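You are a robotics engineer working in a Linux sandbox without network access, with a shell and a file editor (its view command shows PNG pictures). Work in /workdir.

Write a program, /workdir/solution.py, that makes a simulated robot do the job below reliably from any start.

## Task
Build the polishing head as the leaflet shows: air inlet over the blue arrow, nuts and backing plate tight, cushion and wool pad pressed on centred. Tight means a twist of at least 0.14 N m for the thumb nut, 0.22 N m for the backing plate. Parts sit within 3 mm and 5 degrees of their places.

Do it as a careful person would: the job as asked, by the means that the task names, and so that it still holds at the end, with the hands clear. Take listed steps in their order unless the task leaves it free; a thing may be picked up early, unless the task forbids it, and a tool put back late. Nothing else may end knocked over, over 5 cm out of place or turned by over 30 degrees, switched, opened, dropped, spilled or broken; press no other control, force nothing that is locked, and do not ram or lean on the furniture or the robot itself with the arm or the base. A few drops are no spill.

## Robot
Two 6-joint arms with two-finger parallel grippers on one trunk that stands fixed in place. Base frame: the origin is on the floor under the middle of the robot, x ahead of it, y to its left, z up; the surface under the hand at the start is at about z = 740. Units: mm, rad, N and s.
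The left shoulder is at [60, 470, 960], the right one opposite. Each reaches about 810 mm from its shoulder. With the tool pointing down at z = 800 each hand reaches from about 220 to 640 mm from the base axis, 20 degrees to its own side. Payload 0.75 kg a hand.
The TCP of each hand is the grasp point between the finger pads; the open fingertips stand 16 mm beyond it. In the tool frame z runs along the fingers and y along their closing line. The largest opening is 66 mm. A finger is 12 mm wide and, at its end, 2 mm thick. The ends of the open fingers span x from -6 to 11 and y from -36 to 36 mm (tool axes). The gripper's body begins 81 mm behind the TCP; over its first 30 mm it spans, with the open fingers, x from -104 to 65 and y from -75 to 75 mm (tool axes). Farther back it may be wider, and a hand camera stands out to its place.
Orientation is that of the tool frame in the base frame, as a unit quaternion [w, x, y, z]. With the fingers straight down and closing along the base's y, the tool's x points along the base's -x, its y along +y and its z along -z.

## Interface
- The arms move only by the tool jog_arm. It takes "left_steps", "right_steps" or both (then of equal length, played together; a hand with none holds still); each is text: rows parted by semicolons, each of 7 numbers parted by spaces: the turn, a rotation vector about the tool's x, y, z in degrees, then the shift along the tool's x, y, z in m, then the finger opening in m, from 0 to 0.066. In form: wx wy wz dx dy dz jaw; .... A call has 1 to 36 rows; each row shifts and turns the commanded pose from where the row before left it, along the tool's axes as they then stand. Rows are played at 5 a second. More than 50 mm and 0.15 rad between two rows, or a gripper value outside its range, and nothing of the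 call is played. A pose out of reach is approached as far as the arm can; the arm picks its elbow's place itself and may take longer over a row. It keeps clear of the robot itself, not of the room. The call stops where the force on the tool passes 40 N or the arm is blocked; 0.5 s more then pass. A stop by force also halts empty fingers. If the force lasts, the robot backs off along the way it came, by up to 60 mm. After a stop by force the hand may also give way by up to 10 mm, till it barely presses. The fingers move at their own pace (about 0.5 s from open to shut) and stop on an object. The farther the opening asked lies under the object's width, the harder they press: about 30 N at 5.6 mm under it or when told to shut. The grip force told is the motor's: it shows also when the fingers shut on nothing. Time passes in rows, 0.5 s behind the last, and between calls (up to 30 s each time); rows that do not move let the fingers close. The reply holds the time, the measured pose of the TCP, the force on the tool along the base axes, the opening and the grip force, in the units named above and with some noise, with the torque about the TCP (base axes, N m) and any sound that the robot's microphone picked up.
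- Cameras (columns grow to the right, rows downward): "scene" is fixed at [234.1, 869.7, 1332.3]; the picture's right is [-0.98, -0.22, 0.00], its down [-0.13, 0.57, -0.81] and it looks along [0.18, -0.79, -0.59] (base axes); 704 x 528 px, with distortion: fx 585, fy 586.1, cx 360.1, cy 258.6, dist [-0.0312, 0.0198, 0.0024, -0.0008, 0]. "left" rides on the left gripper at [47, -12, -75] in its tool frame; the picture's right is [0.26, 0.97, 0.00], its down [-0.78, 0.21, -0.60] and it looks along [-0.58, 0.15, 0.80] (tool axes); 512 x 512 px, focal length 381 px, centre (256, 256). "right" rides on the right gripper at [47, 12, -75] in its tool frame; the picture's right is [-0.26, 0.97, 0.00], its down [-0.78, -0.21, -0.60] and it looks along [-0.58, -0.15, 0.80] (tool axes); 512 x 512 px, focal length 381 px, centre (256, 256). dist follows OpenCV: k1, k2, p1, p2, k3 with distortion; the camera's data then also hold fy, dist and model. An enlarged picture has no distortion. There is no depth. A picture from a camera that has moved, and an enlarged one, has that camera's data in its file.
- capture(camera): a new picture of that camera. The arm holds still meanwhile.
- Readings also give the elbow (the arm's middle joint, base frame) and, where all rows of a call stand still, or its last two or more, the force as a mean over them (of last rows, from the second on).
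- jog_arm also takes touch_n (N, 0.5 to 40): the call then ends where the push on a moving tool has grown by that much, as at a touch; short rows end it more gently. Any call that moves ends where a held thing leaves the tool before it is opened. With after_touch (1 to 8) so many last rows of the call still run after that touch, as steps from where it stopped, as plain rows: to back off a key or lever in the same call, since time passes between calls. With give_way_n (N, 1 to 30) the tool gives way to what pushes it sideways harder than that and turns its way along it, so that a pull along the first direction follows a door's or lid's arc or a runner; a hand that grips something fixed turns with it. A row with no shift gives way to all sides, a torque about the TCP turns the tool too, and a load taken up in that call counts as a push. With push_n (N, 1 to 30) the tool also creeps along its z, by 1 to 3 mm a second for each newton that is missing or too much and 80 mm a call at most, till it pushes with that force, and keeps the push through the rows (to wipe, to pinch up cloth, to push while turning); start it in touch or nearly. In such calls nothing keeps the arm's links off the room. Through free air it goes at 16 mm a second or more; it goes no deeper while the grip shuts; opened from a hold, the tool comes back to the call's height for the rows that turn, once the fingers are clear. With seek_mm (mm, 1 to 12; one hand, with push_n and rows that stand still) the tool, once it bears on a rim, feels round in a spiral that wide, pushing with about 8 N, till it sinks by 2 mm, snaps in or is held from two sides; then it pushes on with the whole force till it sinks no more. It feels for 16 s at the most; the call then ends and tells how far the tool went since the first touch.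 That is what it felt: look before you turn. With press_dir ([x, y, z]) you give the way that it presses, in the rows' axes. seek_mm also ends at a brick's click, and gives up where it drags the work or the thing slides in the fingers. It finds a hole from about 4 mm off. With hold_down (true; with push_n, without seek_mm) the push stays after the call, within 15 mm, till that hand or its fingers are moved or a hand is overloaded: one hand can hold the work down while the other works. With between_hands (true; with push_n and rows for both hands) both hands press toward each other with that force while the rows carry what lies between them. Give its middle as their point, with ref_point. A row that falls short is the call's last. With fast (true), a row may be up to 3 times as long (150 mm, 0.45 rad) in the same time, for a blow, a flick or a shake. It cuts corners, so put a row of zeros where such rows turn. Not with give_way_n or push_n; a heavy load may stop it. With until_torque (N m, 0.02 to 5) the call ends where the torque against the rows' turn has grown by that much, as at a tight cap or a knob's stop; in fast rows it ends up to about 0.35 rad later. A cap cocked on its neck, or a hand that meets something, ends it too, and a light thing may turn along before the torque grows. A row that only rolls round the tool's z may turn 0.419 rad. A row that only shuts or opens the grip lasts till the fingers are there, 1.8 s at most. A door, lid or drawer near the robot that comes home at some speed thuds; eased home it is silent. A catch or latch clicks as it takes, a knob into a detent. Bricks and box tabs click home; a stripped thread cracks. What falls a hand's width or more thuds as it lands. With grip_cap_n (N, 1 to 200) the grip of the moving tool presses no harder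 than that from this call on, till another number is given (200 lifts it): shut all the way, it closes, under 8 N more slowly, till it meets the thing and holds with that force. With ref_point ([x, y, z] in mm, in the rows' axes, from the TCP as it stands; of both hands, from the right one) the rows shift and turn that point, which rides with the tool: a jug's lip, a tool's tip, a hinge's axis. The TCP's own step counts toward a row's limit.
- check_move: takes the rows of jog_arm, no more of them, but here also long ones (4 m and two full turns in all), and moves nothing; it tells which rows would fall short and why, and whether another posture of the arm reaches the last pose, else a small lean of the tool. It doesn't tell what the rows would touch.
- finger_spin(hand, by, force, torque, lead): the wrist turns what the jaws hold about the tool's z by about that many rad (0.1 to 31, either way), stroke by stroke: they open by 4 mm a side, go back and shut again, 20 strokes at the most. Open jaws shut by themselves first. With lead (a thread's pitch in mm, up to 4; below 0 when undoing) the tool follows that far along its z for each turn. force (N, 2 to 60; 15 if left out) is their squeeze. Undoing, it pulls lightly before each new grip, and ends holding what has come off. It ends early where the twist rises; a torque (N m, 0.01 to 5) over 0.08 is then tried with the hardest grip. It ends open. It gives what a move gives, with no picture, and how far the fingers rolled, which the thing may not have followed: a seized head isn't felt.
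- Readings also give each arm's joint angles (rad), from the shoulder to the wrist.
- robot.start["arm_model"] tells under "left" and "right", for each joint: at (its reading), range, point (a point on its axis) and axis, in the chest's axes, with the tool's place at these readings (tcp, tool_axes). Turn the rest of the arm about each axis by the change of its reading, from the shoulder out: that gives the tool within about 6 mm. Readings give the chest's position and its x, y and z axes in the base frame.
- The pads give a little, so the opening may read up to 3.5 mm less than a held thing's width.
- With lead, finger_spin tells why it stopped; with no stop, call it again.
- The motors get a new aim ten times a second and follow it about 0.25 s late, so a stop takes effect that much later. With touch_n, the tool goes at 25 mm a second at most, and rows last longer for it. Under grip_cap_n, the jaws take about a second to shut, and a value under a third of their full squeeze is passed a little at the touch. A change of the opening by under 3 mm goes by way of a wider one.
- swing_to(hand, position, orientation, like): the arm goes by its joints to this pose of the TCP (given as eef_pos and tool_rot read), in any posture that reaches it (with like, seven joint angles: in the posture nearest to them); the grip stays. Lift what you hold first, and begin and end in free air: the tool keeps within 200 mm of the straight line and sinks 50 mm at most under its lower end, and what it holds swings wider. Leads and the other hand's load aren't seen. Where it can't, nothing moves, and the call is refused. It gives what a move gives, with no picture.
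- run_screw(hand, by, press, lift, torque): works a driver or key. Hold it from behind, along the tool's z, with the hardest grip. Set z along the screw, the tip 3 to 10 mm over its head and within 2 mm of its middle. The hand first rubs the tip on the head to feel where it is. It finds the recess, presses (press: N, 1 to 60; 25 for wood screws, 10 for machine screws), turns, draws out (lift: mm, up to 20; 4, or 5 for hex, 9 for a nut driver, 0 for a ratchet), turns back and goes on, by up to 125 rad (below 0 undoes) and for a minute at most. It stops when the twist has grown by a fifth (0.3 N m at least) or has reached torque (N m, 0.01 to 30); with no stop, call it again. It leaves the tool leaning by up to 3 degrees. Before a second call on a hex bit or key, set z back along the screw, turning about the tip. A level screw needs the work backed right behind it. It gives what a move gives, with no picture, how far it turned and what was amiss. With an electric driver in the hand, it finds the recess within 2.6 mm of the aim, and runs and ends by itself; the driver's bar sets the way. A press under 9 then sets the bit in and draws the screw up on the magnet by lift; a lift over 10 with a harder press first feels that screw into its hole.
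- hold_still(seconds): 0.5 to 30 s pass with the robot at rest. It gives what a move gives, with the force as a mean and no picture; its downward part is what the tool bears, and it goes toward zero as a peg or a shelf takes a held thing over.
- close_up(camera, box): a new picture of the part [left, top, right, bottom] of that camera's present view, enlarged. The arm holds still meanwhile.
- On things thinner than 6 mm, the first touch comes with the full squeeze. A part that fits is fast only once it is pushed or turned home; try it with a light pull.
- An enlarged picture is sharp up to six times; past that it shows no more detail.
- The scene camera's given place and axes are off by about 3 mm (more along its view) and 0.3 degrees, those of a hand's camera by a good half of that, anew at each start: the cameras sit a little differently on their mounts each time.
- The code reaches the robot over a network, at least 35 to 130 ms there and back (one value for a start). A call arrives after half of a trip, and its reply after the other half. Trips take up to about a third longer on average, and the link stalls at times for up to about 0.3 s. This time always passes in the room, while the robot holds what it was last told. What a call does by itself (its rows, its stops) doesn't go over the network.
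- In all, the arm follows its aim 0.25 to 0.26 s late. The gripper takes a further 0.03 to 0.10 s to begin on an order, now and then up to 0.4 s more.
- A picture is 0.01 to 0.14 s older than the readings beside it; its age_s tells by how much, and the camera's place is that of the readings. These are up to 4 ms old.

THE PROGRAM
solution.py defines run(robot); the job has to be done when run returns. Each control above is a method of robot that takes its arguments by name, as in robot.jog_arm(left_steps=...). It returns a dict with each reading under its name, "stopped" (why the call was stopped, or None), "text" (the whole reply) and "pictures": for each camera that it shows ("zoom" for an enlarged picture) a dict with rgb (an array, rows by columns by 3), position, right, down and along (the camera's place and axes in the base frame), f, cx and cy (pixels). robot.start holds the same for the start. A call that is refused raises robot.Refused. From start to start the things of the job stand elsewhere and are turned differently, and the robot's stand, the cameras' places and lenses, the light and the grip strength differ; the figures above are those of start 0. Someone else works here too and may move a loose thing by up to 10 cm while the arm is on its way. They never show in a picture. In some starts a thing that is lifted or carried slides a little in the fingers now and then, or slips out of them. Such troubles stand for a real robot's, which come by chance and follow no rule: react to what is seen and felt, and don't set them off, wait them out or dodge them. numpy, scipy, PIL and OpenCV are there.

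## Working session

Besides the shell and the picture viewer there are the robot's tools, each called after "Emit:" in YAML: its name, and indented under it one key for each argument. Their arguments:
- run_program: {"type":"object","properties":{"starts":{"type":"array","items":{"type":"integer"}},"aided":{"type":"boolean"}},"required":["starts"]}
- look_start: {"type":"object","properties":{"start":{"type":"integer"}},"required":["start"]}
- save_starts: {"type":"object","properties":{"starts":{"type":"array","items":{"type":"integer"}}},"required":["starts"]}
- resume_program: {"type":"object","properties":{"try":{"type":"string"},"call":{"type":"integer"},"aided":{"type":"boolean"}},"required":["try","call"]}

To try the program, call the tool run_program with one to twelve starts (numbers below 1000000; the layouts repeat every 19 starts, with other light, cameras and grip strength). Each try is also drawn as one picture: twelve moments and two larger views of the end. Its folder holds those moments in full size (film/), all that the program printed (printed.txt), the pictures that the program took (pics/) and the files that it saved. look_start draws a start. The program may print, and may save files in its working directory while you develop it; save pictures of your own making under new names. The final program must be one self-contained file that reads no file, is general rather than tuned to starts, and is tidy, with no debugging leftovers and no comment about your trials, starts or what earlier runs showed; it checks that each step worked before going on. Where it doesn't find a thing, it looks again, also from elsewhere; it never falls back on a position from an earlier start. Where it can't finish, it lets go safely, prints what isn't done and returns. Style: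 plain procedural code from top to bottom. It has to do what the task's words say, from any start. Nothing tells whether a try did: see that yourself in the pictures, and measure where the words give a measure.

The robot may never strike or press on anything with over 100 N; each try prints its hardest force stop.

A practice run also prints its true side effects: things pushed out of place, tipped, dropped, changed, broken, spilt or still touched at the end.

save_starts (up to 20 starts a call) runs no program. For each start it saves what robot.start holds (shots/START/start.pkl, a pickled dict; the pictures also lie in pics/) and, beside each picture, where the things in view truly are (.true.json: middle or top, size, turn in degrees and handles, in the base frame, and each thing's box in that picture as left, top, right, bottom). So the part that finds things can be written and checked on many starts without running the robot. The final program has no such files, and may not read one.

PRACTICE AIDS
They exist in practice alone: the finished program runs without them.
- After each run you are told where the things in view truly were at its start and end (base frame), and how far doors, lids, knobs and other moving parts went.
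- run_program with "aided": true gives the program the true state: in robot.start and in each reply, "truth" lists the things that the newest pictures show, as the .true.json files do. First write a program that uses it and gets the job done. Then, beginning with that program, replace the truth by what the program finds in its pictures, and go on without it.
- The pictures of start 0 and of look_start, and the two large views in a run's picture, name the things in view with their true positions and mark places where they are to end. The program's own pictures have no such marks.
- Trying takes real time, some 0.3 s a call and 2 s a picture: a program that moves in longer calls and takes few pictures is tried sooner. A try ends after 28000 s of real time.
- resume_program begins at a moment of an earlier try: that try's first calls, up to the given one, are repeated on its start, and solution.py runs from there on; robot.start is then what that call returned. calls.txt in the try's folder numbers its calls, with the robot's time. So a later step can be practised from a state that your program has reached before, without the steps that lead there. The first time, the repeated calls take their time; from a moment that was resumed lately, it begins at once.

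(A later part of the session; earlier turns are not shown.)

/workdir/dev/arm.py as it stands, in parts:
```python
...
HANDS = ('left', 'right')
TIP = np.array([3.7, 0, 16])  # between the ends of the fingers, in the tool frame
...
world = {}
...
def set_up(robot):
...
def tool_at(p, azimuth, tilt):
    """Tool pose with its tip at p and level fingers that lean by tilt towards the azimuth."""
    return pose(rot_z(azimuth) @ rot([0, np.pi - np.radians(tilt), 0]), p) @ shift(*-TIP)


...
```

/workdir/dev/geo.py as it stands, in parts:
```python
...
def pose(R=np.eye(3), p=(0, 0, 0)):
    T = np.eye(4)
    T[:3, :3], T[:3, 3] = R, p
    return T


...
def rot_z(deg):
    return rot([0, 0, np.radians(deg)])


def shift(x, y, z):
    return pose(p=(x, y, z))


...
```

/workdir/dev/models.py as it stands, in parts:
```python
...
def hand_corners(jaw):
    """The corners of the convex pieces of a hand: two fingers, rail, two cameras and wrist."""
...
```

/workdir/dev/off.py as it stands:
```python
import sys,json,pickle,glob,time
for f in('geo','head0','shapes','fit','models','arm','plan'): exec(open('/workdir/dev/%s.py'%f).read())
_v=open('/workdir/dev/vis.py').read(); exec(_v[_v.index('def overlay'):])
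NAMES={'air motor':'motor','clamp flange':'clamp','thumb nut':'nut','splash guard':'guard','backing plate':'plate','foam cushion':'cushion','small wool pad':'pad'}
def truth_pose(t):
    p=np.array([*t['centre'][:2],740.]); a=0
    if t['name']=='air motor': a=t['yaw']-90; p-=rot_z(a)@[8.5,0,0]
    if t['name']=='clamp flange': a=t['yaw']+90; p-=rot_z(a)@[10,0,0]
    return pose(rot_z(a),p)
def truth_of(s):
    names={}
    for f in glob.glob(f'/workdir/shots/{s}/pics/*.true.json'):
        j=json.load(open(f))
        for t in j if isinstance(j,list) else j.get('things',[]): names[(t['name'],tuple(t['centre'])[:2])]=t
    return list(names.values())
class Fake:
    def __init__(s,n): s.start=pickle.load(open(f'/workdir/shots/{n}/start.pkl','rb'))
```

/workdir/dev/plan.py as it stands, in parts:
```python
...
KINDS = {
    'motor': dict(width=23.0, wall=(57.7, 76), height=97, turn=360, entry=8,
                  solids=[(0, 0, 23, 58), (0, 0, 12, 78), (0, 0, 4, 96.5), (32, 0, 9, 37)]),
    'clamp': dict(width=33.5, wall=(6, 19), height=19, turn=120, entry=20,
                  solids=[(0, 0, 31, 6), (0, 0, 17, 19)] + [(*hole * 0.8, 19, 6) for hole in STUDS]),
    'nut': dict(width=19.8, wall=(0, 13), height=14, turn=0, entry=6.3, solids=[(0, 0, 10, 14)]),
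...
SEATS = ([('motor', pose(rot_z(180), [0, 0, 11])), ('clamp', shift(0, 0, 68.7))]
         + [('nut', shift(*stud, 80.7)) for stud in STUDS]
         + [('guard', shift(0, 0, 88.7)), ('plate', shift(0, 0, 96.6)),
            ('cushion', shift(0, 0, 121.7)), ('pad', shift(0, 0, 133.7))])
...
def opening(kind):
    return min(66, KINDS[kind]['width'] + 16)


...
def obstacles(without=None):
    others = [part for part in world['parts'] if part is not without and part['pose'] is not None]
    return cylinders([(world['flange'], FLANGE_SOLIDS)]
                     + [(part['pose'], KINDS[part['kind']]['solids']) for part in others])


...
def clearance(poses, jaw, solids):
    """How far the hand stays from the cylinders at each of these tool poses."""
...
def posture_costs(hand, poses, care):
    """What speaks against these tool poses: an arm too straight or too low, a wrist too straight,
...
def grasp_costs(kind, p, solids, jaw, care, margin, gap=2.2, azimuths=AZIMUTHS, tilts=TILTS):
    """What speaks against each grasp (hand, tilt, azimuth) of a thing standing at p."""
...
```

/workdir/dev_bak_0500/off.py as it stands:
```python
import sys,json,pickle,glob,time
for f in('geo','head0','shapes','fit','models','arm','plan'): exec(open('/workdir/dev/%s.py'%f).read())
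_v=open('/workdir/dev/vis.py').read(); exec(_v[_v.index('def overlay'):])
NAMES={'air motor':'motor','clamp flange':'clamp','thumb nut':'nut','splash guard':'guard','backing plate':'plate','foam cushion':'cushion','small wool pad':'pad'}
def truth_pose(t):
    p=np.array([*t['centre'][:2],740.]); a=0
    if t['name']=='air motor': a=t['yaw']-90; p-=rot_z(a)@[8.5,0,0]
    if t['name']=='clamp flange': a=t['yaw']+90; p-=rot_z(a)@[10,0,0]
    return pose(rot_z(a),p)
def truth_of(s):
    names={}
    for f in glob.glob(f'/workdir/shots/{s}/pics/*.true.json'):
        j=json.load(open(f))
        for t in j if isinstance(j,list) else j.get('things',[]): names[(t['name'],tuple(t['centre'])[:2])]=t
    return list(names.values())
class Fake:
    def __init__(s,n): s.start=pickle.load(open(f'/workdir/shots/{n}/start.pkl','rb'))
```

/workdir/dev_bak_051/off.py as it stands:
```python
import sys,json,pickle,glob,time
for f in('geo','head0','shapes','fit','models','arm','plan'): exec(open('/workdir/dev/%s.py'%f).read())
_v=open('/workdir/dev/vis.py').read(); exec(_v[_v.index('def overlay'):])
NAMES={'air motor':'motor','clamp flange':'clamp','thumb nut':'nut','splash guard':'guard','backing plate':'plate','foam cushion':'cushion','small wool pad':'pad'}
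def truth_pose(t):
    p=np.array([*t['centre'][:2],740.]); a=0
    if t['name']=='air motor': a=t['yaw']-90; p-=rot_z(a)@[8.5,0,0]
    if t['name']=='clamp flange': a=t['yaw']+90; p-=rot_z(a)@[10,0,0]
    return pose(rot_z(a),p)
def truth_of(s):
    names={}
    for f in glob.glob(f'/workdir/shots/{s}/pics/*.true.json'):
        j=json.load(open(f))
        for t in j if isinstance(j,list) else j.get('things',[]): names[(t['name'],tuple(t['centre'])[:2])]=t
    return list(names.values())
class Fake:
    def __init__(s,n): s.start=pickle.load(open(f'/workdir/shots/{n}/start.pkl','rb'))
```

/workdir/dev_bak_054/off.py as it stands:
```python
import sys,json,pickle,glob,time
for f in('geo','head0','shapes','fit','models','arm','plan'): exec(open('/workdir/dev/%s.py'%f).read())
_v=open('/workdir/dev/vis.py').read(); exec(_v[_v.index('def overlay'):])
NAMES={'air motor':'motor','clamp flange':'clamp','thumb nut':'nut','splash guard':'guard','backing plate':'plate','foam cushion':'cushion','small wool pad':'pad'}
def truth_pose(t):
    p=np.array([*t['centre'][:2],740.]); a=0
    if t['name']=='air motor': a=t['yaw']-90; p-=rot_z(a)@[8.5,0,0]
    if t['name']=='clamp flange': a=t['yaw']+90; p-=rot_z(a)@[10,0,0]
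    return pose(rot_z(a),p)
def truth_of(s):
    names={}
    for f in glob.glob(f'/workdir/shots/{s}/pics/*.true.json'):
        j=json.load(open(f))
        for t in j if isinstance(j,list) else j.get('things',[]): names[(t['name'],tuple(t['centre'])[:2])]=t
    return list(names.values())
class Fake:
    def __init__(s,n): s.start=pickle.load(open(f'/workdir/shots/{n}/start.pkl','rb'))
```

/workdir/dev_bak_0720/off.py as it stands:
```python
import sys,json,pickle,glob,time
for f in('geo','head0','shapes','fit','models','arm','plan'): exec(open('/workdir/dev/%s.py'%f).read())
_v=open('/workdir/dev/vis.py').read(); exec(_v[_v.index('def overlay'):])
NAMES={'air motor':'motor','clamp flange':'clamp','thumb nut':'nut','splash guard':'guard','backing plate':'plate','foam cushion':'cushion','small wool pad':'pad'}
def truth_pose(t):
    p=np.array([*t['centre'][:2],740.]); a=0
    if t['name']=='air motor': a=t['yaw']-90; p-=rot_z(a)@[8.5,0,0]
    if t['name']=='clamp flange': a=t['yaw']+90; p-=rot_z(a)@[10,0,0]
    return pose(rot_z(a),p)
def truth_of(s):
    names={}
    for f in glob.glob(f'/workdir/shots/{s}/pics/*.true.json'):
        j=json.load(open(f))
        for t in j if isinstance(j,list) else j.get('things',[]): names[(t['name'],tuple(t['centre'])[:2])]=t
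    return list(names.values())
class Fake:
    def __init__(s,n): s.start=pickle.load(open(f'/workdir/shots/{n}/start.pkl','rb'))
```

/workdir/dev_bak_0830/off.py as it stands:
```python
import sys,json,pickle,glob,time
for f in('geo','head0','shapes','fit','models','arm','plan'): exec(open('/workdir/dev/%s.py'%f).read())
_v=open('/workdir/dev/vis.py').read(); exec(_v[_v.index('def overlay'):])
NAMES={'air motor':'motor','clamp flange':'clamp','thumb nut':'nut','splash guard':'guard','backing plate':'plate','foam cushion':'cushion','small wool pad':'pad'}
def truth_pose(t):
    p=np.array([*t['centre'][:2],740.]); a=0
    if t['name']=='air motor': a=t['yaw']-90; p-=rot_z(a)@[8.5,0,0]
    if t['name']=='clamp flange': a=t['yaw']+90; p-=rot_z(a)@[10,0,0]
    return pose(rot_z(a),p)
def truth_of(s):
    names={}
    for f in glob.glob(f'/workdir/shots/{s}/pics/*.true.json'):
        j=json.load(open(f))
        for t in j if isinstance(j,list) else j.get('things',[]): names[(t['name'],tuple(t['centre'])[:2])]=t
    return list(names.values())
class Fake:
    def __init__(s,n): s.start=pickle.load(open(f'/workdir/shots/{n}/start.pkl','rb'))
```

```bash
cd /workdir; cat dev/plantest.py; ls runs/054_start90 runs/054_start90/film; ls runs/054_start90/pics | grep png | sort -n | tail -12; tail -5 runs/054_start90/calls.txt | cut -c1-200
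```

```text
exec(open('/workdir/dev/off.py').read())
for s in range(19):
    set_up(Fake(s)); TR=truth_of(s); F=[t for t in TR if t['name']=='mounting flange'][0]['centre']
    pool=[t for t in TR if t['name'] in NAMES]; parts=[]
    for k,seat in SEATS:
        t=[t for t in pool if NAMES[t['name']]==k][0]; pool.remove(t); parts.append(dict(kind=k,seat=seat,pose=truth_pose(t),seated=False))
    world.update(flange=shift(F[0],F[1],740),parts=parts,furniture=np.zeros((0,4)),working='left'); out=[]
    for p in parts:
        o=p['kind'][:3]+':'
        for _ in range(4):
            l=plan_leg(p); o+='%s%d'%(l['hand'][0],l['tilt'])+('!%d'%l['cost'] if l['cost']>14 else '')
            if l['spot'] is None: break
            p['pose']=pose(rot_z(heading(p['pose'][:3,0])+l['turn']),l['spot'])
        p['pose']=world['flange']@p['seat']; out.append(o)
        if p is parts[4]:
            for n in parts[2:5]: n['pose']=raised(n['pose'],-6)
            for n in parts[2:5]: h,t,a,b=plan_strokes(n); out.append('[%s%d/%d]'%(h[0],t,b-a))
        if p['kind']=='plate': p['pose']=raised(p['pose'],-5); h,t,a,b=plan_strokes(p); out.append('[%s%d/%d]'%(h[0],t,b-a))
    print(s,int(F[1]),' '.join(out))
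runs/054_start90:
calls.txt
film
film.png
pics
printed.txt
solution.py

runs/054_start90/film:
00_0s.png
01_26s.png
02_49s.png
03_85s.png
04_115s.png
05_147s.png
06_187s.png
07_242s.png
08_300s.png
09_421s.png
10_518s.png
11_619s.png
385_zoom.png
403_zoom.png
418_zoom.png
421_zoom.png
423_zoom.png
444_zoom.png
446_zoom.png
449_zoom.png
460_zoom.png
470_zoom.png
481_zoom.png
491_zoom.png
453 605.1 s jog_arm
454 606.0 s jog_arm
455 607.6 s hold_still
456 611.2 s jog_arm
457 618.5 s jog_arm
```

View /workdir/runs/054_start90/film.png

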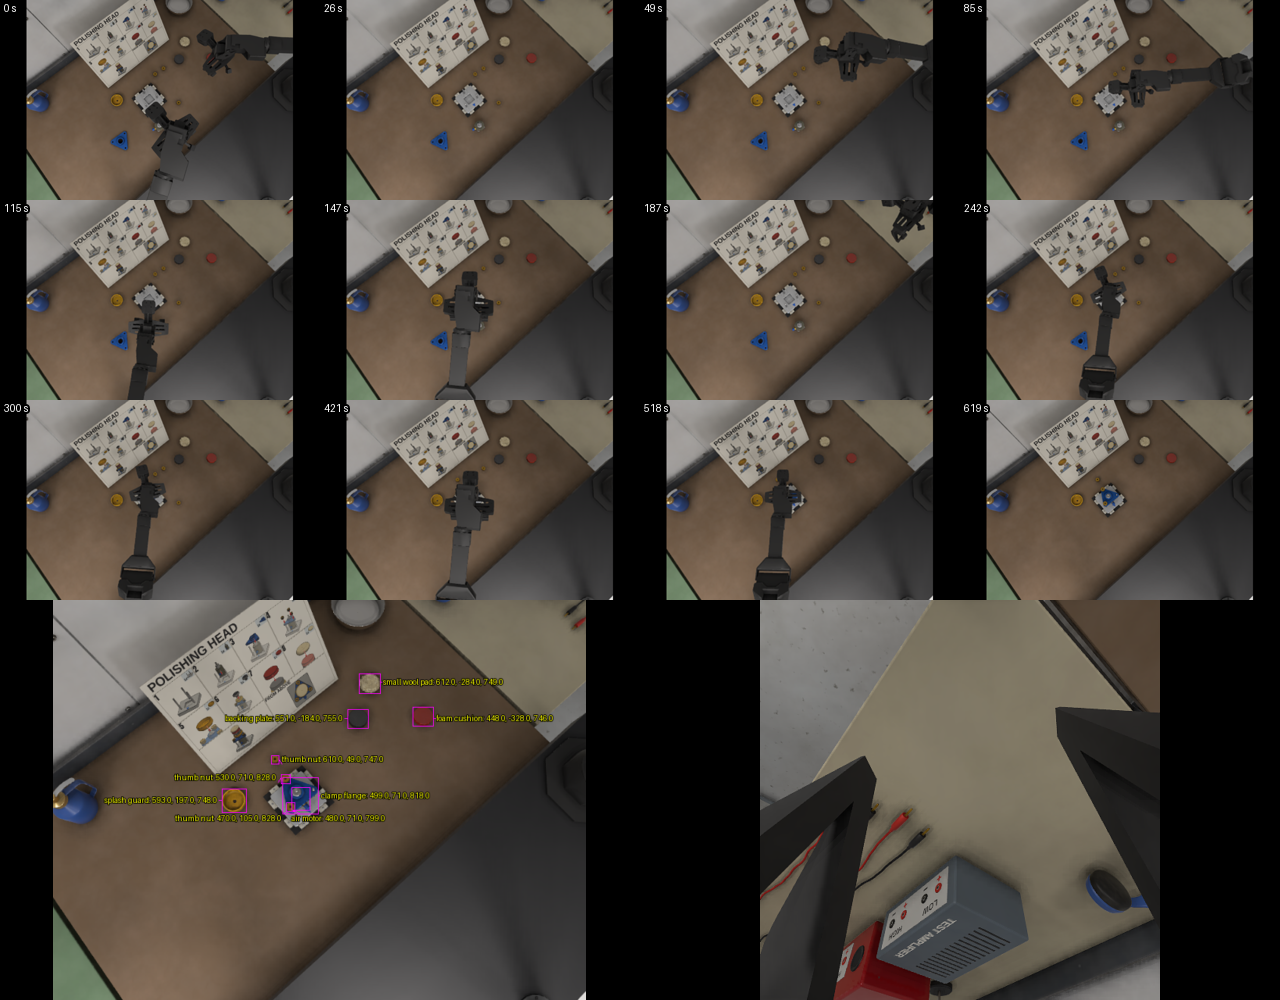

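```bash
cd /workdir; cat > /tmp/zone.py <<'E'
exec(open('/workdir/dev/off.py').read())
set_up(Fake(14)); world.update(failed_grasps=[],furniture=np.zeros((0,4)),working='left')
for fy in (70,170,-80):
  for k in (4,6,8):
    F=shift(490,fy,740); kind=SEATS[k][0]
    parts=[dict(kind=n,name=n,seat=s,pose=F@s,seated=True) for n,s in SEATS[:k]]
    world.update(flange=F,parts=parts); sol=obstacles()
    print('fixture y',fy,kind); ys=range(fy-160,fy+161,20); print('     '+''.join('%5d'%y for y in ys))
    for x in (570,590,610,630,650,670):
        print('%4d '%x+''.join('%5s'%('#' if max(abs(x-490),abs(y-fy))<65+KINDS[kind]['width']/2 else '%d'%min(999,grasp_costs(kind,np.array([x,y,740.]),sol,opening(kind),0.3,10).min())) for y in ys))
E
python3 /tmp/zone.py
```

```text
fixture y 70 nut
       -90  -70  -50  -30  -10   10   30   50   70   90  110  130  150  170  190  210  230
 570     0    0    0    0   12  101  104  104  102   75   67   32    1    0    0    0    0
 590     0    0    0    1    1   44   75   45    3    3    4    1    0    0    0    0    0
 610     0    0    1    1    3   12   90   77    9    1    1    0    0    0    0    0    0
 630     1    1    2    4   10  131   10    6    2    1    0    0    0    0    0    0    0
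 650     1    2    6  513  526  534  517    7    2    1    1    0    0    0    0    0    0
 670     4    8  517  533  576  593  533  517    8    4    2    1    1    0    0    0    0
fixture y 70 plate
       -90  -70  -50  -30  -10   10   30   50   70   90  110  130  150  170  190  210  230
 570     0    0    0    1    #    #    #    #    #    #    #    #    #    0    0    0    0
 590     0    0    0    1    2    3   12  100   25    3    2    1    0    0    0    0    0
 610     0    0    1    1    2    6   57   49    3    1    0    0    0    0    0    0    0
 630     0    1    1    3    7   93    5    2    2    1    0    0    0    0    0    0    0
 650     1    2    4   10  521  527   12    4    2    1    1    0    0    0    0    0    0
 670     2    6  513  527  570  583  527  513    6    2    1    1    1    0    0    0    0
fixture y 70 pad
       -90  -70  -50  -30  -10   10   30   50   70   90  110  130  150  170  190  210  230
 570     0    0    0    1    #    #    #    #    #    #    #    #    #    0    0    0    0
 590     0    0    0    1   12   70   75  105  102   37   48    2    0    0    0    0    0
 610     0    0    1    1    5   22   90   77   12    2    1    0    0    0    0    0    0
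 630     1    1    2    4   11  131   10    6    2    1    0    0    0    0    0    0    0
 650     1    2    6  513  526  534  517    7    2    1    1    0    0    0    0    0    0
 670     4    8  517  533  576  593  533  517    8    4    2    1    1    0    0    0    0
fixture y 170 nut
        10   30   50   70   90  110  130  150  170  190  210  230  250  270  290  310  330
 570     1    0    0    1    7   32   84  101   60   45   17    0    0    0    0    0    0
 590     1    1    0    0    1    2   40    5    1    1    0    0    0    0    0    0    0
 610     3    1    1    1    0    1    1    1    0    0    0    0    0    0    0    0    0
 630    10    5    2    1    1    1    1    0    0    0    0    0    0    0    0    0    0
 650   526  513    6    2    1    1    1    0    0    0    0    0    0    0    0    0    0
 670   575  533  517    8    4    2    1    1    0    0    0    0    0    0    0    0    0
fixture y 170 plate
        10   30   50   70   90  110  130  150  170  190  210  230  250  270  290  310  330
 570     0    0    0    1    #    #    #    #    #    #    #    #    #    0    0    0    0
 590     1    1    0    0    1    3   45   36    9    2    0    0    0    0    0    0    0
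 610     2    1    1    0    0    1    1    1    1    0    0    0    0    0    0    0    0
 630     7    3    1    1    1    1    0    0    0    0    0    0    0    0    0    0    0
 650   520   10    4    2    1    1    0    0    0    0    0    0    0    0    0    0    0
 670   569  527  513    6    2    1    1    1    0    0    0    0    0    0    0    0    0
fixture y 170 pad
        10   30   50   70   90  110  130  150  170  190  210  230  250  270  290  310  330
 570     1    0    0    1    #    #    #    #    #    #    #    #    #    0    0    0    0
 590     1    1    0    0    1    7   55   67   28    2    0    0    0    0    0    0    0
 610     3    1    1    1    0    1    2    1    1    0    0    0    0    0    0    0    0
 630    10    5    2    1    1    1    1    0    0    0    0    0    0    0    0    0    0
 650   526  513    6    2    1    1    1    0    0    0    0    0    0    0    0    0    0
 670   575  533  517    8    4    2    1    1    0    0    0    0    0    0    0    0    0
fixture y -80 nut
      -240 -220 -200 -180 -160 -140 -120 -100  -80  -60  -40  -20    0   20   40   60   80
 570     0    0    0    0    1    4   67   75  102  104  106  102   12    0    0    0    0
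 590     0    0    0    0    0    1    4    2    2   44   92   58    2    1    1    0    0
 610     0    0    0    0    0    0    1    1    5   75   66   88    5    2    1    1    0
 630     0    0    0    0    0    0    0    1    2    3    5   99  515    7    2    1    1
 650     0    0    0    0    0    0    1    1    1    4   34  525  537  518    9    4    1
 670     0    0    0    0    1    1    1    2    5  513  524  574  595  548  524  512    5
fixture y -80 plate
      -240 -220 -200 -180 -160 -140 -120 -100  -80  -60  -40  -20    0   20   40   60   80
 570     0    0    0    0    #    #    #    #    #    #    #    #    #    1    0    0    0
 590     0    0    0    0    0    1    2    3   19  100   57    5    2    1    0    0    0
 610     0    0    0    0    0    0    0    1    3   12   54   10    3    1    1    0    0
 630     0    0    0    0    0    0    0    1    1    2    3   23  511    4    2    1    1
 650     0    0    0    0    0    0    0    1    1    3    8  519  530  514    6    3    1
 670     0    0    0    0    0    1    1    2    4    9  519  562  585  541  519    9    4
fixture y -80 pad
      -240 -220 -200 -180 -160 -140 -120 -100  -80  -60  -40  -20    0   20   40   60   80
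 570     0    0    0    0    #    #    #    #    #    #    #    #    #    1    0    0    0
 590     0    0    0    0    0    1   48   37   73  103  100   74   15    1    1    0    0
 610     0    0    0    0    0    0    1    2    8   75   66   88    8    2    1    1    0
 630     0    0    0    0    0    0    0    1    2    3    5   99  517    7    2    1    1
 650     0    0    0    0    0    0    1    1    1    4   34  525  537  518    9    4    1
 670     0    0    0    0    1    1    1    2    5  513  524  574  595  548  524  512    5
```

```bash
cd /workdir; cat > /tmp/zone2.py <<'E'
exec(open('/workdir/dev/off.py').read())
set_up(Fake(14)); world.update(failed_grasps=[],furniture=np.zeros((0,4)),working='left')
AZ=np.arange(-130,131,5); TL=np.arange(20,66,3)
def best(p,sol,rolls):
    poses=np.array([[[tool_at(p,a,t)@shift(*TIP)@pose(rot_z(r))@shift(*-TIP) for a in AZ] for t in TL] for r in rolls])
    room=clearance(poses,0,sol); 
    low=(np.concatenate(hand_corners(0)[2:])@poses[...,:3,:3].swapaxes(-1,-2)+poses[...,None,:3,3])[...,2].min(-1)-740
    room=np.minimum(room,low)
    cost=3*np.maximum(1-room/10,0)**2+10*np.clip(1.5-room,0,9)
    return min((cost+posture_costs(h,poses,.3)).min() for h in HANDS)
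for rolls in ((0,),(-40,-20,0,20,40)):
  for fy,k in ((70,4),(70,8),(-80,4)):
    F=shift(490,fy,740); kind=SEATS[k][0]
    parts=[dict(kind=n,name=n,seat=s,pose=F@s,seated=True) for n,s in SEATS[:k]]
    world.update(flange=F,parts=parts); sol=obstacles()
    print('rolls',rolls,'fixture y',fy,kind); ys=range(-90,151,20) if fy>0 else range(-150,91,20); print('     '+''.join('%5d'%y for y in ys))
    for x in (570,590,610,630,650,670):
        print('%4d '%x+''.join('%5s'%('#' if max(abs(x-490),abs(y-fy))<65+KINDS[kind]['width']/2 else '%d'%min(999,best(np.array([x,y,740.+KINDS[kind]['height']]),sol,rolls))) for y in ys))
E
time python3 /tmp/zone2.py
```

```text
rolls (0,) fixture y 70 nut
       -90  -70  -50  -30  -10   10   30   50   70   90  110  130  150
 570     0    0    0    0    0    1   21    2    0    1    1    0    0
 590     0    0    0    0    0    1    6    2    0    0    0    0    0
 610     0    0    0    0    1    4   11   10    1    0    0    0    0
 630     0    0    0    1    4   11    4    3    2    0    0    0    0
 650     0    1    2    6  514  519    7    2    1    0    0    0    0
 670     1    4    8  518  536  540  518    8    3    1    0    0    0
rolls (0,) fixture y 70 pad
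       -90  -70  -50  -30  -10   10   30   50   70   90  110  130  150
 570     0    0    0    0    #    #    #    #    #    #    #    #    #
 590     0    0    0    0    0    1    5    7    0    0    0    0    0
 610     0    0    0    0    1    3    9    4    0    0    0    0    0
 630     0    0    0    1    3   10    7    3    1    0    0    0    0
 650     0    1    2    5  512  516    6    2    1    0    0    0    0
 670     1    3    7  515  532  535  516    7    3    1    0    0    0
rolls (0,) fixture y -80 nut
      -150 -130 -110  -90  -70  -50  -30  -10   10   30   50   70   90
 570     0    0    1    0    1    3   11    0    0    0    0    0    0
 590     0    0    0    0    0    6    4    1    0    0    0    0    0
 610     0    0    0    0    2   17   10    4    1    0    0    0    0
 630     0    0    0    0    2    3    4   11    4    1    0    0    0
 650     0    0    0    0    1    2    8  524  514    6    2    1    0
 670     0    0    0    1    4    8  519  543  536  517    8    3    1
rolls (-40, -20, 0, 20, 40) fixture y 70 nut
       -90  -70  -50  -30  -10   10   30   50   70   90  110  130  150
 570     0    0    0    0    0    0    3    1    0    0    0    0    0
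 590     0    0    0    0    0    1    4    1    0    0    0    0    0
 610     0    0    0    0    1    4    9    0    0    0    0    0    0
 630     0    0    0    1    4   11    4    1    0    0    0    0    0
 650     0    1    2    6  514  518    6    2    1    0    0    0    0
 670     1    3    8  517  536  538  518    8    3    1    0    0    0
rolls (-40, -20, 0, 20, 40) fixture y 70 pad
       -90  -70  -50  -30  -10   10   30   50   70   90  110  130  150
 570     0    0    0    0    #    #    #    #    #    #    #    #    #
 590     0    0    0    0    0    1    3    2    0    0    0    0    0
 610     0    0    0    0    1    3    5    0    0    0    0    0    0
 630     0    0    0    1    3    9    5    1    0    0    0    0    0
 650     0    1    2    4  512  515    5    2    1    0    0    0    0
 670     1    3    7  515  532  534  515    7    3    1    0    0    0
rolls (-40, -20, 0, 20, 40) fixture y -80 nut
      -150 -130 -110  -90  -70  -50  -30  -10   10   30   50   70   90
 570     0    0    0    0    0    2    2    0    0    0    0    0    0
 590     0    0    0    0    0    3    3    1    0    0    0    0    0
 610     0    0    0    0    0    1   10    4    1    0    0    0    0
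 630     0    0    0    0    0    1    4   11    4    1    0    0    0
 650     0    0    0    0    1    2    6  519  513    5    2    1    0
 670     0    0    0    1    3    8  518  542  535  517    8    3    1
real	2m51.208s
user	2m30.720s
sys	0m19.838s
```

```bash
cd /workdir; cmp solution.py dev_bak_054/final_054.py && echo same; wc solution.py; wc -l dev/*.py; ls
```

```text
same
 1788 10700 81193 solution.py
   312 dev/arm.py
   247 dev/arm_old.py
    71 dev/dbg.py
    19 dev/e1.py
    27 dev/e10.py
    11 dev/e11.py
    24 dev/e12.py
    17 dev/e13.py
    18 dev/e14.py
    15 dev/e15.py
    17 dev/e16.py
    28 dev/e2.py
    49 dev/e3.py
    12 dev/e4.py
    12 dev/e5.py
    28 dev/e6.py
    11 dev/e7.py
    21 dev/e8.py
    20 dev/e9.py
    20 dev/e_common.py
    18 dev/final.py
   183 dev/fit.py
    71 dev/geo.py
     4 dev/head0.py
   350 dev/job.py
    13 dev/kin0.py
    42 dev/lib0.py
    55 dev/main.py
   141 dev/models.py
    27 dev/models0.py
    57 dev/models1.py
    17 dev/off.py
   256 dev/plan.py
    19 dev/plantest.py
    91 dev/screw.py
   118 dev/see.py
    64 dev/shapes.py
     4 dev/sub.py
   155 dev/survey.py
    60 dev/vis.py
     8 dev/x1.py
     3 dev/x2.py
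    13 dev/x3.py
    16 dev/x4.py
    57 dev/x5.py
    22 dev/x6.py
  2843 total
__pycache__
dev
dev_bak_0045
dev_bak_0300
dev_bak_0500
dev_bak_051
dev_bak_054
dev_bak_0720
dev_bak_0830
pics
runs
shots
solution.py
start0
tools
```

```bash
cd /workdir; cat dev/job.py dev/main.py
```

```text
# ---------------------------------------------------------------- picking and placing

GRIP = shift(*TIP) @ shift(0, 0, -4)  # where the fingers hold a part, in the tool frame


def safe_height():
    """Height of the fingertips at which they pass over all parts."""
    return obstacles()[:, 3].max() + 25


def park(hand):
    side = arms[hand]['side']
    travel(hand, tool_at([270, side * 620, world['chest'][2] + 40], side * 35, 0), world['chest'][2], 66)


def use(hand):
    """Make this hand the working one, with the other out of its way."""
    if world['working'] != hand:
        park(world['working'])
    world['working'] = hand


def scenery(without):
    parts = [part for part in world['parts'] if part is not without and part['pose'] is not None]
    return [(SHAPES['flange'], world['flange'])] + shapes_of(parts, np.eye(4))


def built(without):
    """The mounting flange and the parts on it, as a group."""
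    return alone('flange') + [(SHAPES[part['kind']], part['seat']) for part in world['parts']
                              if part['seated'] and part is not without]


def grips(hand, kind):
    return arms[hand]['jaw'] == 0 and abs(reading('grip_width', hand) + 1.3 - KINDS[kind]['width']) < 3


def step_to(hand, T, point):
    trim(hand, point, miss(hand, point) * [1, 1, 0.5, 1, 1, 1])
    follow(hand, [T])


def rise(hand, height, jaw=None):
    move(hand, raised(arms[hand]['goal'], height), jaw, step=9)


def reach_down(hand, goal):
    """Take the open fingers down round a part; they must not land on anything."""
    settle(hand, side=1.5, height=3, turn=1.5, tries=4)
    for T in between(arms[hand]['goal'], goal, 4):
        step_to(hand, T, TIP)
        log('   reach', miss(hand), reading('force', hand))
        lag, force = -miss(hand)[2], reading('force', hand)[2]
        if lag > 9 or force > (7 if lag > 1.5 else 11):
            if T[2, 3] + lag > goal[2, 3] + 5:
                raise Trouble('the fingers landed on something')
            ease_off(hand)
            return rise(hand, max(1, force / 6))


def see_work(hand, part, T):
    """Where the mounting flange is, seen past the part at T."""
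    for reach in (4, 15):
        seen = look(hand, built(part), world['flange'], [reach, reach, 3, 0.4, 0.4, reach / 6], reach,
                    [(SHAPES[part['kind']], T)])
        if seen['score'] > 0.4:
            return seen['pose']
    raise Trouble('the work is not where it was')


def see_held(hand, part):
    """Find how the part lies in the fingers; it may have slid or turned between them."""
    kind, A = part['kind'], inv(GRIP) @ part['held']
    turns = [untwist(A @ pose(rot_z(yaw)) @ inv(A)) for yaw in (range(-20, 21, 4) if KINDS[kind]['turn'] else [0])]
    slides = [(0, 0, z, 0, pitch, 0) for z in (0, 4, 8) for pitch in range(-20, 21, 5)]
    for sigma, reach, trials, least in (([2, 2, 2, 3, 3, 6], 3, turns, 0.55),
                                        ([8, 2, 8, 3, 15, 6], 8, turns + slides, 0.4)):
        if not grips(hand, kind):
            raise Trouble('the %s is not in the fingers' % part['name'])
        seen = look(hand, [(SHAPES[kind], A)], tool_pose(hand) @ GRIP, sigma, reach, trials=trials)
        if seen['score'] > least:
            part['held'] = inv(tool_pose(hand)) @ seen['pose'] @ A
            log('held', kind, seen['score'], reading('grip_width', hand), untwist(inv(tool_pose(hand) @ GRIP) @ seen['pose']))
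            return
    raise Trouble('the %s lies badly in the fingers' % part['name'])


def see_seated(hand, part):
    """The pose of a part on the work, and how far that is from its seat (mm and degrees)."""
    W = see_work(hand, part, world['flange'] @ part['seat'])
    seen = look(hand, alone(part['kind']), W @ part['seat'], [3, 3, 5, 3, 3, 3], 5,
                [(s, W @ A) for s, A in built(part)])
    error = untwist(inv(W @ part['seat']) @ seen['pose'])
    log('seated', part['kind'], seen['score'], error, near_truth(part))
    if seen['score'] < 0.4:
        if part['turns'] < 1.5:
            part.update(seated=False, pose=None, turns=0)
            world['fallen'].add(part['name'])
        raise Trouble('the %s is not on its seat' % part['kind'])
    return seen['pose'], error


def draw_in(hand, part):
    """At arm's length the shoulder can't raise the motor, so first draw it in just over the table."""
    way = plan_drawing_in(hand, part)
    log('draw in', way[-1:])
    if len(way):
        follow(hand, [shift(*step) @ arms[hand]['goal'] for step in way])
        part['pose'] = shift(*way[-1]) @ part['pose']


def check_lie(hand, part):
    """See from close by which way up a part lies that has fallen."""
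    kind, place = part['kind'], part['pose'][:3, 3]
    part['pose'] = None
    part['kind'], T = identify(hand, ways_to_lie(part['name']), place)
    log('LIE', kind, part['kind'], [(t[0], t[1].get('tilt')) for t in truth(part['name']) if norm(np.array(t[0][:2]) - place[:2]) < 30])
    part.update(pose=T, sure=True)
    if part['kind'] != kind or T is None:
        raise Trouble('the %s does not lie as it seemed to' % part['name'])


def pick(hand, part, azimuth, tilt):
    kind = part['kind']
    above = over_tips(kind)
    world['failed_grasps'].append((hand, part['pose'][:3, 3], azimuth))  # until the part is let go in good order
    travel(hand, raised(grasp_pose(kind, part['pose'][:3, 3], azimuth, tilt), above + 20), safe_height(), opening(kind))
    if not part['sure']:
        check_lie(hand, part)
    seen = look(hand, alone(kind), part['pose'], [10, 10, 1.5, 0.3, 0.3, 3], 10, scenery(part),
                [(0, 0, z, 0, 0, 0) for z in (-4, -2, 0, 2, 4)])
    log('pick', kind, seen['score'], untwist(inv(part['pose']) @ seen['pose']))
    if seen['score'] < 0.45 or np.abs(seen['pose'][:3, 3] - part['pose'][:3, 3]).max() > 8:
        part['pose'] = None
        raise Trouble('the %s is not where it was' % part['name'])
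    part['pose'] = seen['pose']
    grasp = grasp_pose(kind, part['pose'][:3, 3], azimuth, tilt)
    move(hand, raised(grasp, above + 6), step=10)
    reach_down(hand, grasp)
    settle(hand, side=1.2, height=1.2, turn=1.2, tries=4)
    log('grasp', miss(hand))
    set_jaw(hand, 0)
    log('width', reading('grip_width', hand), reading('gripper_force', hand), miss(hand))
    if not grips(hand, kind):
        raise Trouble('the fingers missed the ' + part['name'])
    part['held'] = inv(tool_pose(hand)) @ part['pose']
    rise(hand, 25)
    if part['name'] == 'motor':
        draw_in(hand, part)
    see_held(hand, part)


def set_down(hand, part, T, entry, push, floor=-10):
    """Lower the held part towards the pose T until it bears or is floor mm over it; tells how far over T it is."""
    point, goal, forces = part['held'][:3, 3], T @ inv(part['held']), []
    height = entry + 12
    move(hand, raised(goal, height), step=10)
    while height > -6 - push:
        error = miss(hand, point)
        gap = height - error[2] - entry
        height -= 0.5 if 0 < gap < 3.5 and norm(error[:2]) > 0.6 else 1.5 if gap < 8 else 3
        step_to(hand, raised(goal, height), point)
        forces.append(reading('force', hand)[2])
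        log('   low', height, miss(hand, point), reading('force', hand))
        limit = min(np.median(forces[1:8]) + push, 18) if len(forces) > 3 else 18
        if height - miss(hand, point)[2] < floor or forces[-1] > limit:
            break
    log('rest', part['kind'], height - miss(hand, point)[2])
    return height - miss(hand, point)[2]


def ease_off(hand):
    """Stop pressing, and stay where the tool has come to rest."""
    arms[hand]['trim'] *= 0.5
    rise(hand, -miss(hand)[2])


def let_go(hand, part):
    """Open the fingers a little and lift them clear of the part."""
    part['held'] = None
    world['failed_grasps'].clear()
    set_jaw(hand, KINDS[part['kind']]['width'] + 8)
    log('open', miss(hand), reading('force', hand))
    arms[hand]['trim'] = np.zeros(6)
    rise(hand, over_tips(part['kind']) + 14 + max(0, -miss(hand)[2]))


def press_on(hand, part):
    """Press on the middle of a part with the shut fingertips till it takes; more would peel off what is under it."""
    _, turn, tilt = lean_of(hand, arms[hand]['goal'])
    top = apply(part['pose'], [0, 0, KINDS[part['kind']]['height']])
    goal, forces = tool_at(top, outward(hand, top) + turn, tilt), []
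    move(hand, raised(goal, 14), 0, step=10)
    settle(hand, side=1.5, height=3, turn=2, tries=4)
    for height in np.r_[12:4:-2, 4:-20:-1]:
        step_to(hand, raised(goal, height), TIP)
        forces.append(reading('force', hand)[2])
        log('   press', height, miss(hand), reading('force', hand))
        if 'snap' in world['heard'] or len(forces) > 3 and forces[-1] > np.median(forces[1:5]) + 14:
            break
    arms[hand]['trim'] *= 0.5
    rise(hand, 25 - miss(hand)[2])


def bring_over(hand, part, T, height):
    """Carry the held part gently, and no higher than it takes, to this height over the pose T."""
    goal = raised(T @ inv(part['held']), height)
    go_by(hand, plan_carry(part, way_across(hand, arms[hand]['goal'], goal, 0.4)), goal, pace=0.4)


def put_on_table(hand, part, T):
    bring_over(hand, part, T, 25)
    see_held(hand, part)
    set_down(hand, part, T, 0, 4)
    ease_off(hand)
    part['pose'] = T
    let_go(hand, part)


def put_on_work(hand, part):
    """Line the held part up with its seat by eye, and lower it; where it catches, try a little aside."""
    kind, entry = part['kind'], KINDS[part['kind']]['entry']
    clings = kind in CLINGING
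    bring_over(hand, part, world['flange'] @ part['seat'], entry + 20)
    for aside in [(0, 0), (0, 0), *ring(0.9, 4)]:
        see_held(hand, part)
        W = see_work(hand, part, tool_pose(hand) @ part['held'])
        world['heard'] = ''
        rest = set_down(hand, part, shift(*aside, 0) @ W @ part['seat'], entry, 6, 4.5 if clings else -10)
        if clings:
            break
        ease_off(hand)
        if rest < entry - 3.5:
            break
        rise(hand, entry + 20 - rest)
    else:
        raise Trouble('the %s does not go on' % kind)
    let_go(hand, part)
    if rest < -5 and (kind, 180) in ways_to_lie(kind):
        part.update(kind=(kind, 180), pose=raised(W @ part['seat'], rest + 2))
        raise Trouble('the %s went on too far, so it is upside down' % kind)
    part['pose'] = None
    part['pose'], error = see_seated(hand, part)
    if norm(error[:2]) > (2.2 if clings else 3.5) or abs(error[2]) > 3.5 or norm(error[3:]) > 4.5:
        raise Trouble('the %s sits badly' % kind)
    if clings and 'snap' not in world['heard']:
        press_on(hand, part)
    if clings and world['heard'].rfind('snap') <= world['heard'].rfind('pop'):
        if kind in world['fallen']:
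            part['kind'] = (kind, 180)
        raise Trouble('the %s does not cling' % kind)
    part.update(pose=world['flange'] @ part['seat'], seated=True)


def swing_upright(hand, part):
    """Grip a fallen part at a slant, swing the hand over, and set the part down or let it drop the last bit."""
    (name, tilt), leans = part['kind'], KINDS[part['kind']]['leans']
    pick(hand, part, heading(part['pose'][:3, 0]), leans[0])
    swing = leans[0] - leans[1]
    T = (part['pose'] @ shift(0, 0, rest_height(name, tilt - swing)) @ pose(rot([0, np.radians(swing), 0]))
         @ shift(0, 0, -rest_height(name, tilt)))
    lowest = apply(T @ inv(part['held']), np.concatenate(hand_corners(66)[2:]))[:, 2].min()
    floor = max(part['pose'][2, 3] + 10 - lowest, -10)
    goal = raised(T @ inv(part['held']), max(floor, 0) + 30)
    rise(hand, 20)
    go_by(hand, way_across(hand, arms[hand]['goal'], goal, 0.4), goal, pace=0.4)
    see_held(hand, part)
    set_down(hand, part, raised(T, max(floor, 0)), 0, 4, min(floor, 0))
    ease_off(hand)
    let_go(hand, part)
    part['pose'] = None


def set_upright(part):
    """Stand a fallen part up, or first take it to where a hand has room for that."""
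    plan = plan_righting(part)
    log('RIGHT', part['kind'], plan)
    use(plan['hand'])
    if plan['spot'] is None:
        part['pose'] = pose(rot_z(plan['yaw']), part['pose'][:3, 3])
        return swing_upright(plan['hand'], part)
    pick(plan['hand'], part, plan['azimuth'], plan['tilt'])
    put_on_table(plan['hand'], part, pose(rot_z(plan['yaw']), plan['spot']))


def carry(part, aside=False):
    """Take a part one leg further: to its seat, or to the table where it needs another grip or the other hand."""
    if part['pose'] is None:
        find_parts()
    if part['pose'] is None:
        part['pose'] = world['flange'] @ part['seat']  # it may have dropped onto the work; the pick looks first
    if part['kind'] != part['name']:
        return set_upright(part)
    leg, period = plan_leg(part, aside), KINDS[part['kind']]['turn']
    log('LEG', part['kind'], leg)
    use(leg['hand'])
    pick(leg['hand'], part, leg['azimuth'], leg['tilt'])
    yaw = heading(part['pose'][:3, 0]) + leg['turn']
    if leg['spot'] is not None:
        return put_on_table(leg['hand'], part, pose(rot_z(yaw), leg['spot']))
    turn = yaw - heading((world['flange'] @ part['seat'])[:3, 0])
    part['seat'] = part['seat'] @ pose(rot_z(period * round(turn / period) if period else turn))
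    put_on_work(leg['hand'], part)


def make_room():
    """Move the parts that the head would shut in to where they are easy to reach."""
    for k, part in enumerate(world['parts']):
        if k and part['pose'] is not None and gets_shut_in(part, world['parts'][:k]):
            carry(part, aside=True)


def mount(part):
    for _ in range(9):
        if part['seated']:
            return
        carry(part)
    raise Trouble('no way was found to carry the ' + part['name'])


def put_back(hand, part, right_here):
    """Set a held part down where it was picked up, or right under the hand, however it lies in the fingers."""
    T = upright(part['pose'], part['pose'][2, 3])
    if right_here:
        T = tool_pose(hand) @ part['held']
        return set_down(hand, part, raised(T, TABLE - T[2, 3]), T[2, 3] - TABLE - 12, 4)
    bring_over(hand, part, T, 35)
    set_down(hand, part, T, 18, 4)


def back_off():
    """After a failed step: put back what the hand still holds, and take the hand up."""
    hand = world['working']
    for attempt in range(5):
        try:
            call('hold_still', seconds=1.0)
            shut = arms[hand]['jaw'] == 0 and reading('grip_width', hand) > 3
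            for part in world['parts']:
                if part['held'] is not None:
                    if shut and attempt < 3:
                        put_back(hand, part, attempt == 2)
                        ease_off(hand)
                    part.update(held=None, pose=None)
                    world['fallen'].add(part['name'])
            if shut:
                set_jaw(hand, min(66, reading('grip_width', hand) + 9))
            return rise(hand, max(0, safe_height() - apply(tool_pose(hand), TIP)[2]))
        except Trouble as trouble:
            print('While backing off:', trouble)

# ---------------------------------------------------------------- the job

def survey():
    """Find the work, learn how each arm's readings are off, and find the parts."""
    find_flange()
    for hand in sorted(HANDS, key=lambda hand: hand != world['working']):
        calibrate(hand)
    find_parts(len(HANDS) * len(VIEWS))


def persist(action, *arguments, tries=5):
    for left in reversed(range(tries)):
        try:
            return action(*arguments)
        except Trouble as trouble:
            print('Setback:', trouble)
            log('TROUBLE', trouble)
            back_off()
            if not left:
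                raise


def run(robot):
    set_up(robot)
    for name in FALLS:
        for tilt in FALLS[name]['tilts']:
            add_fallen_kind(name, tilt)
    parts = [dict(name=kind, kind=kind, seat=seat, pose=None, held=None, seated=False, sure=True,
                  turns=0, strokes=None, idle=[]) for kind, seat in SEATS]
    world.update(parts=parts, fallen=set(), working='right', flange=shift(0, 0, TABLE), furniture=np.zeros((0, 4)),
                 bare=np.zeros(CELLS.shape[:2], bool), failed_grasps=[])
    motor, clamp, *nuts, guard, plate, cushion, pad = parts
    steps = [('ready the %s hand' % hand, wake, hand) for hand in HANDS]
    steps += [('find the parts', survey), ('make room', make_room)]
    steps += [('put on the ' + part['kind'], mount, part) for part in (motor, clamp, *nuts)]
    steps += [('run a nut down', run_down, nut) for nut in nuts]
    steps += [('tighten a nut', tighten, nut) for nut in 2 * nuts[::-1]]
    steps += [('put on the guard', mount, guard), ('put on the plate', mount, plate),
              ('run the plate down', run_down, plate), ('tighten the plate', tighten, plate),
              ('press on the cushion', mount, cushion), ('press on the pad', mount, pad)]
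    steps = resumed(robot, steps)
    try:
        while steps:
            checkpoint(steps)
            persist(*steps[0][1:])
            steps.pop(0)
        print('The polishing head is built.')
    except Trouble as trouble:
        print('Gave up, as %s. Not done: %s.' % (trouble, ', '.join(dict.fromkeys(step[0] for step in steps))))
    try:
        final_snap()
        park(world['working'])
    except Trouble as trouble:
        print('The hand is not parked:', trouble)
```

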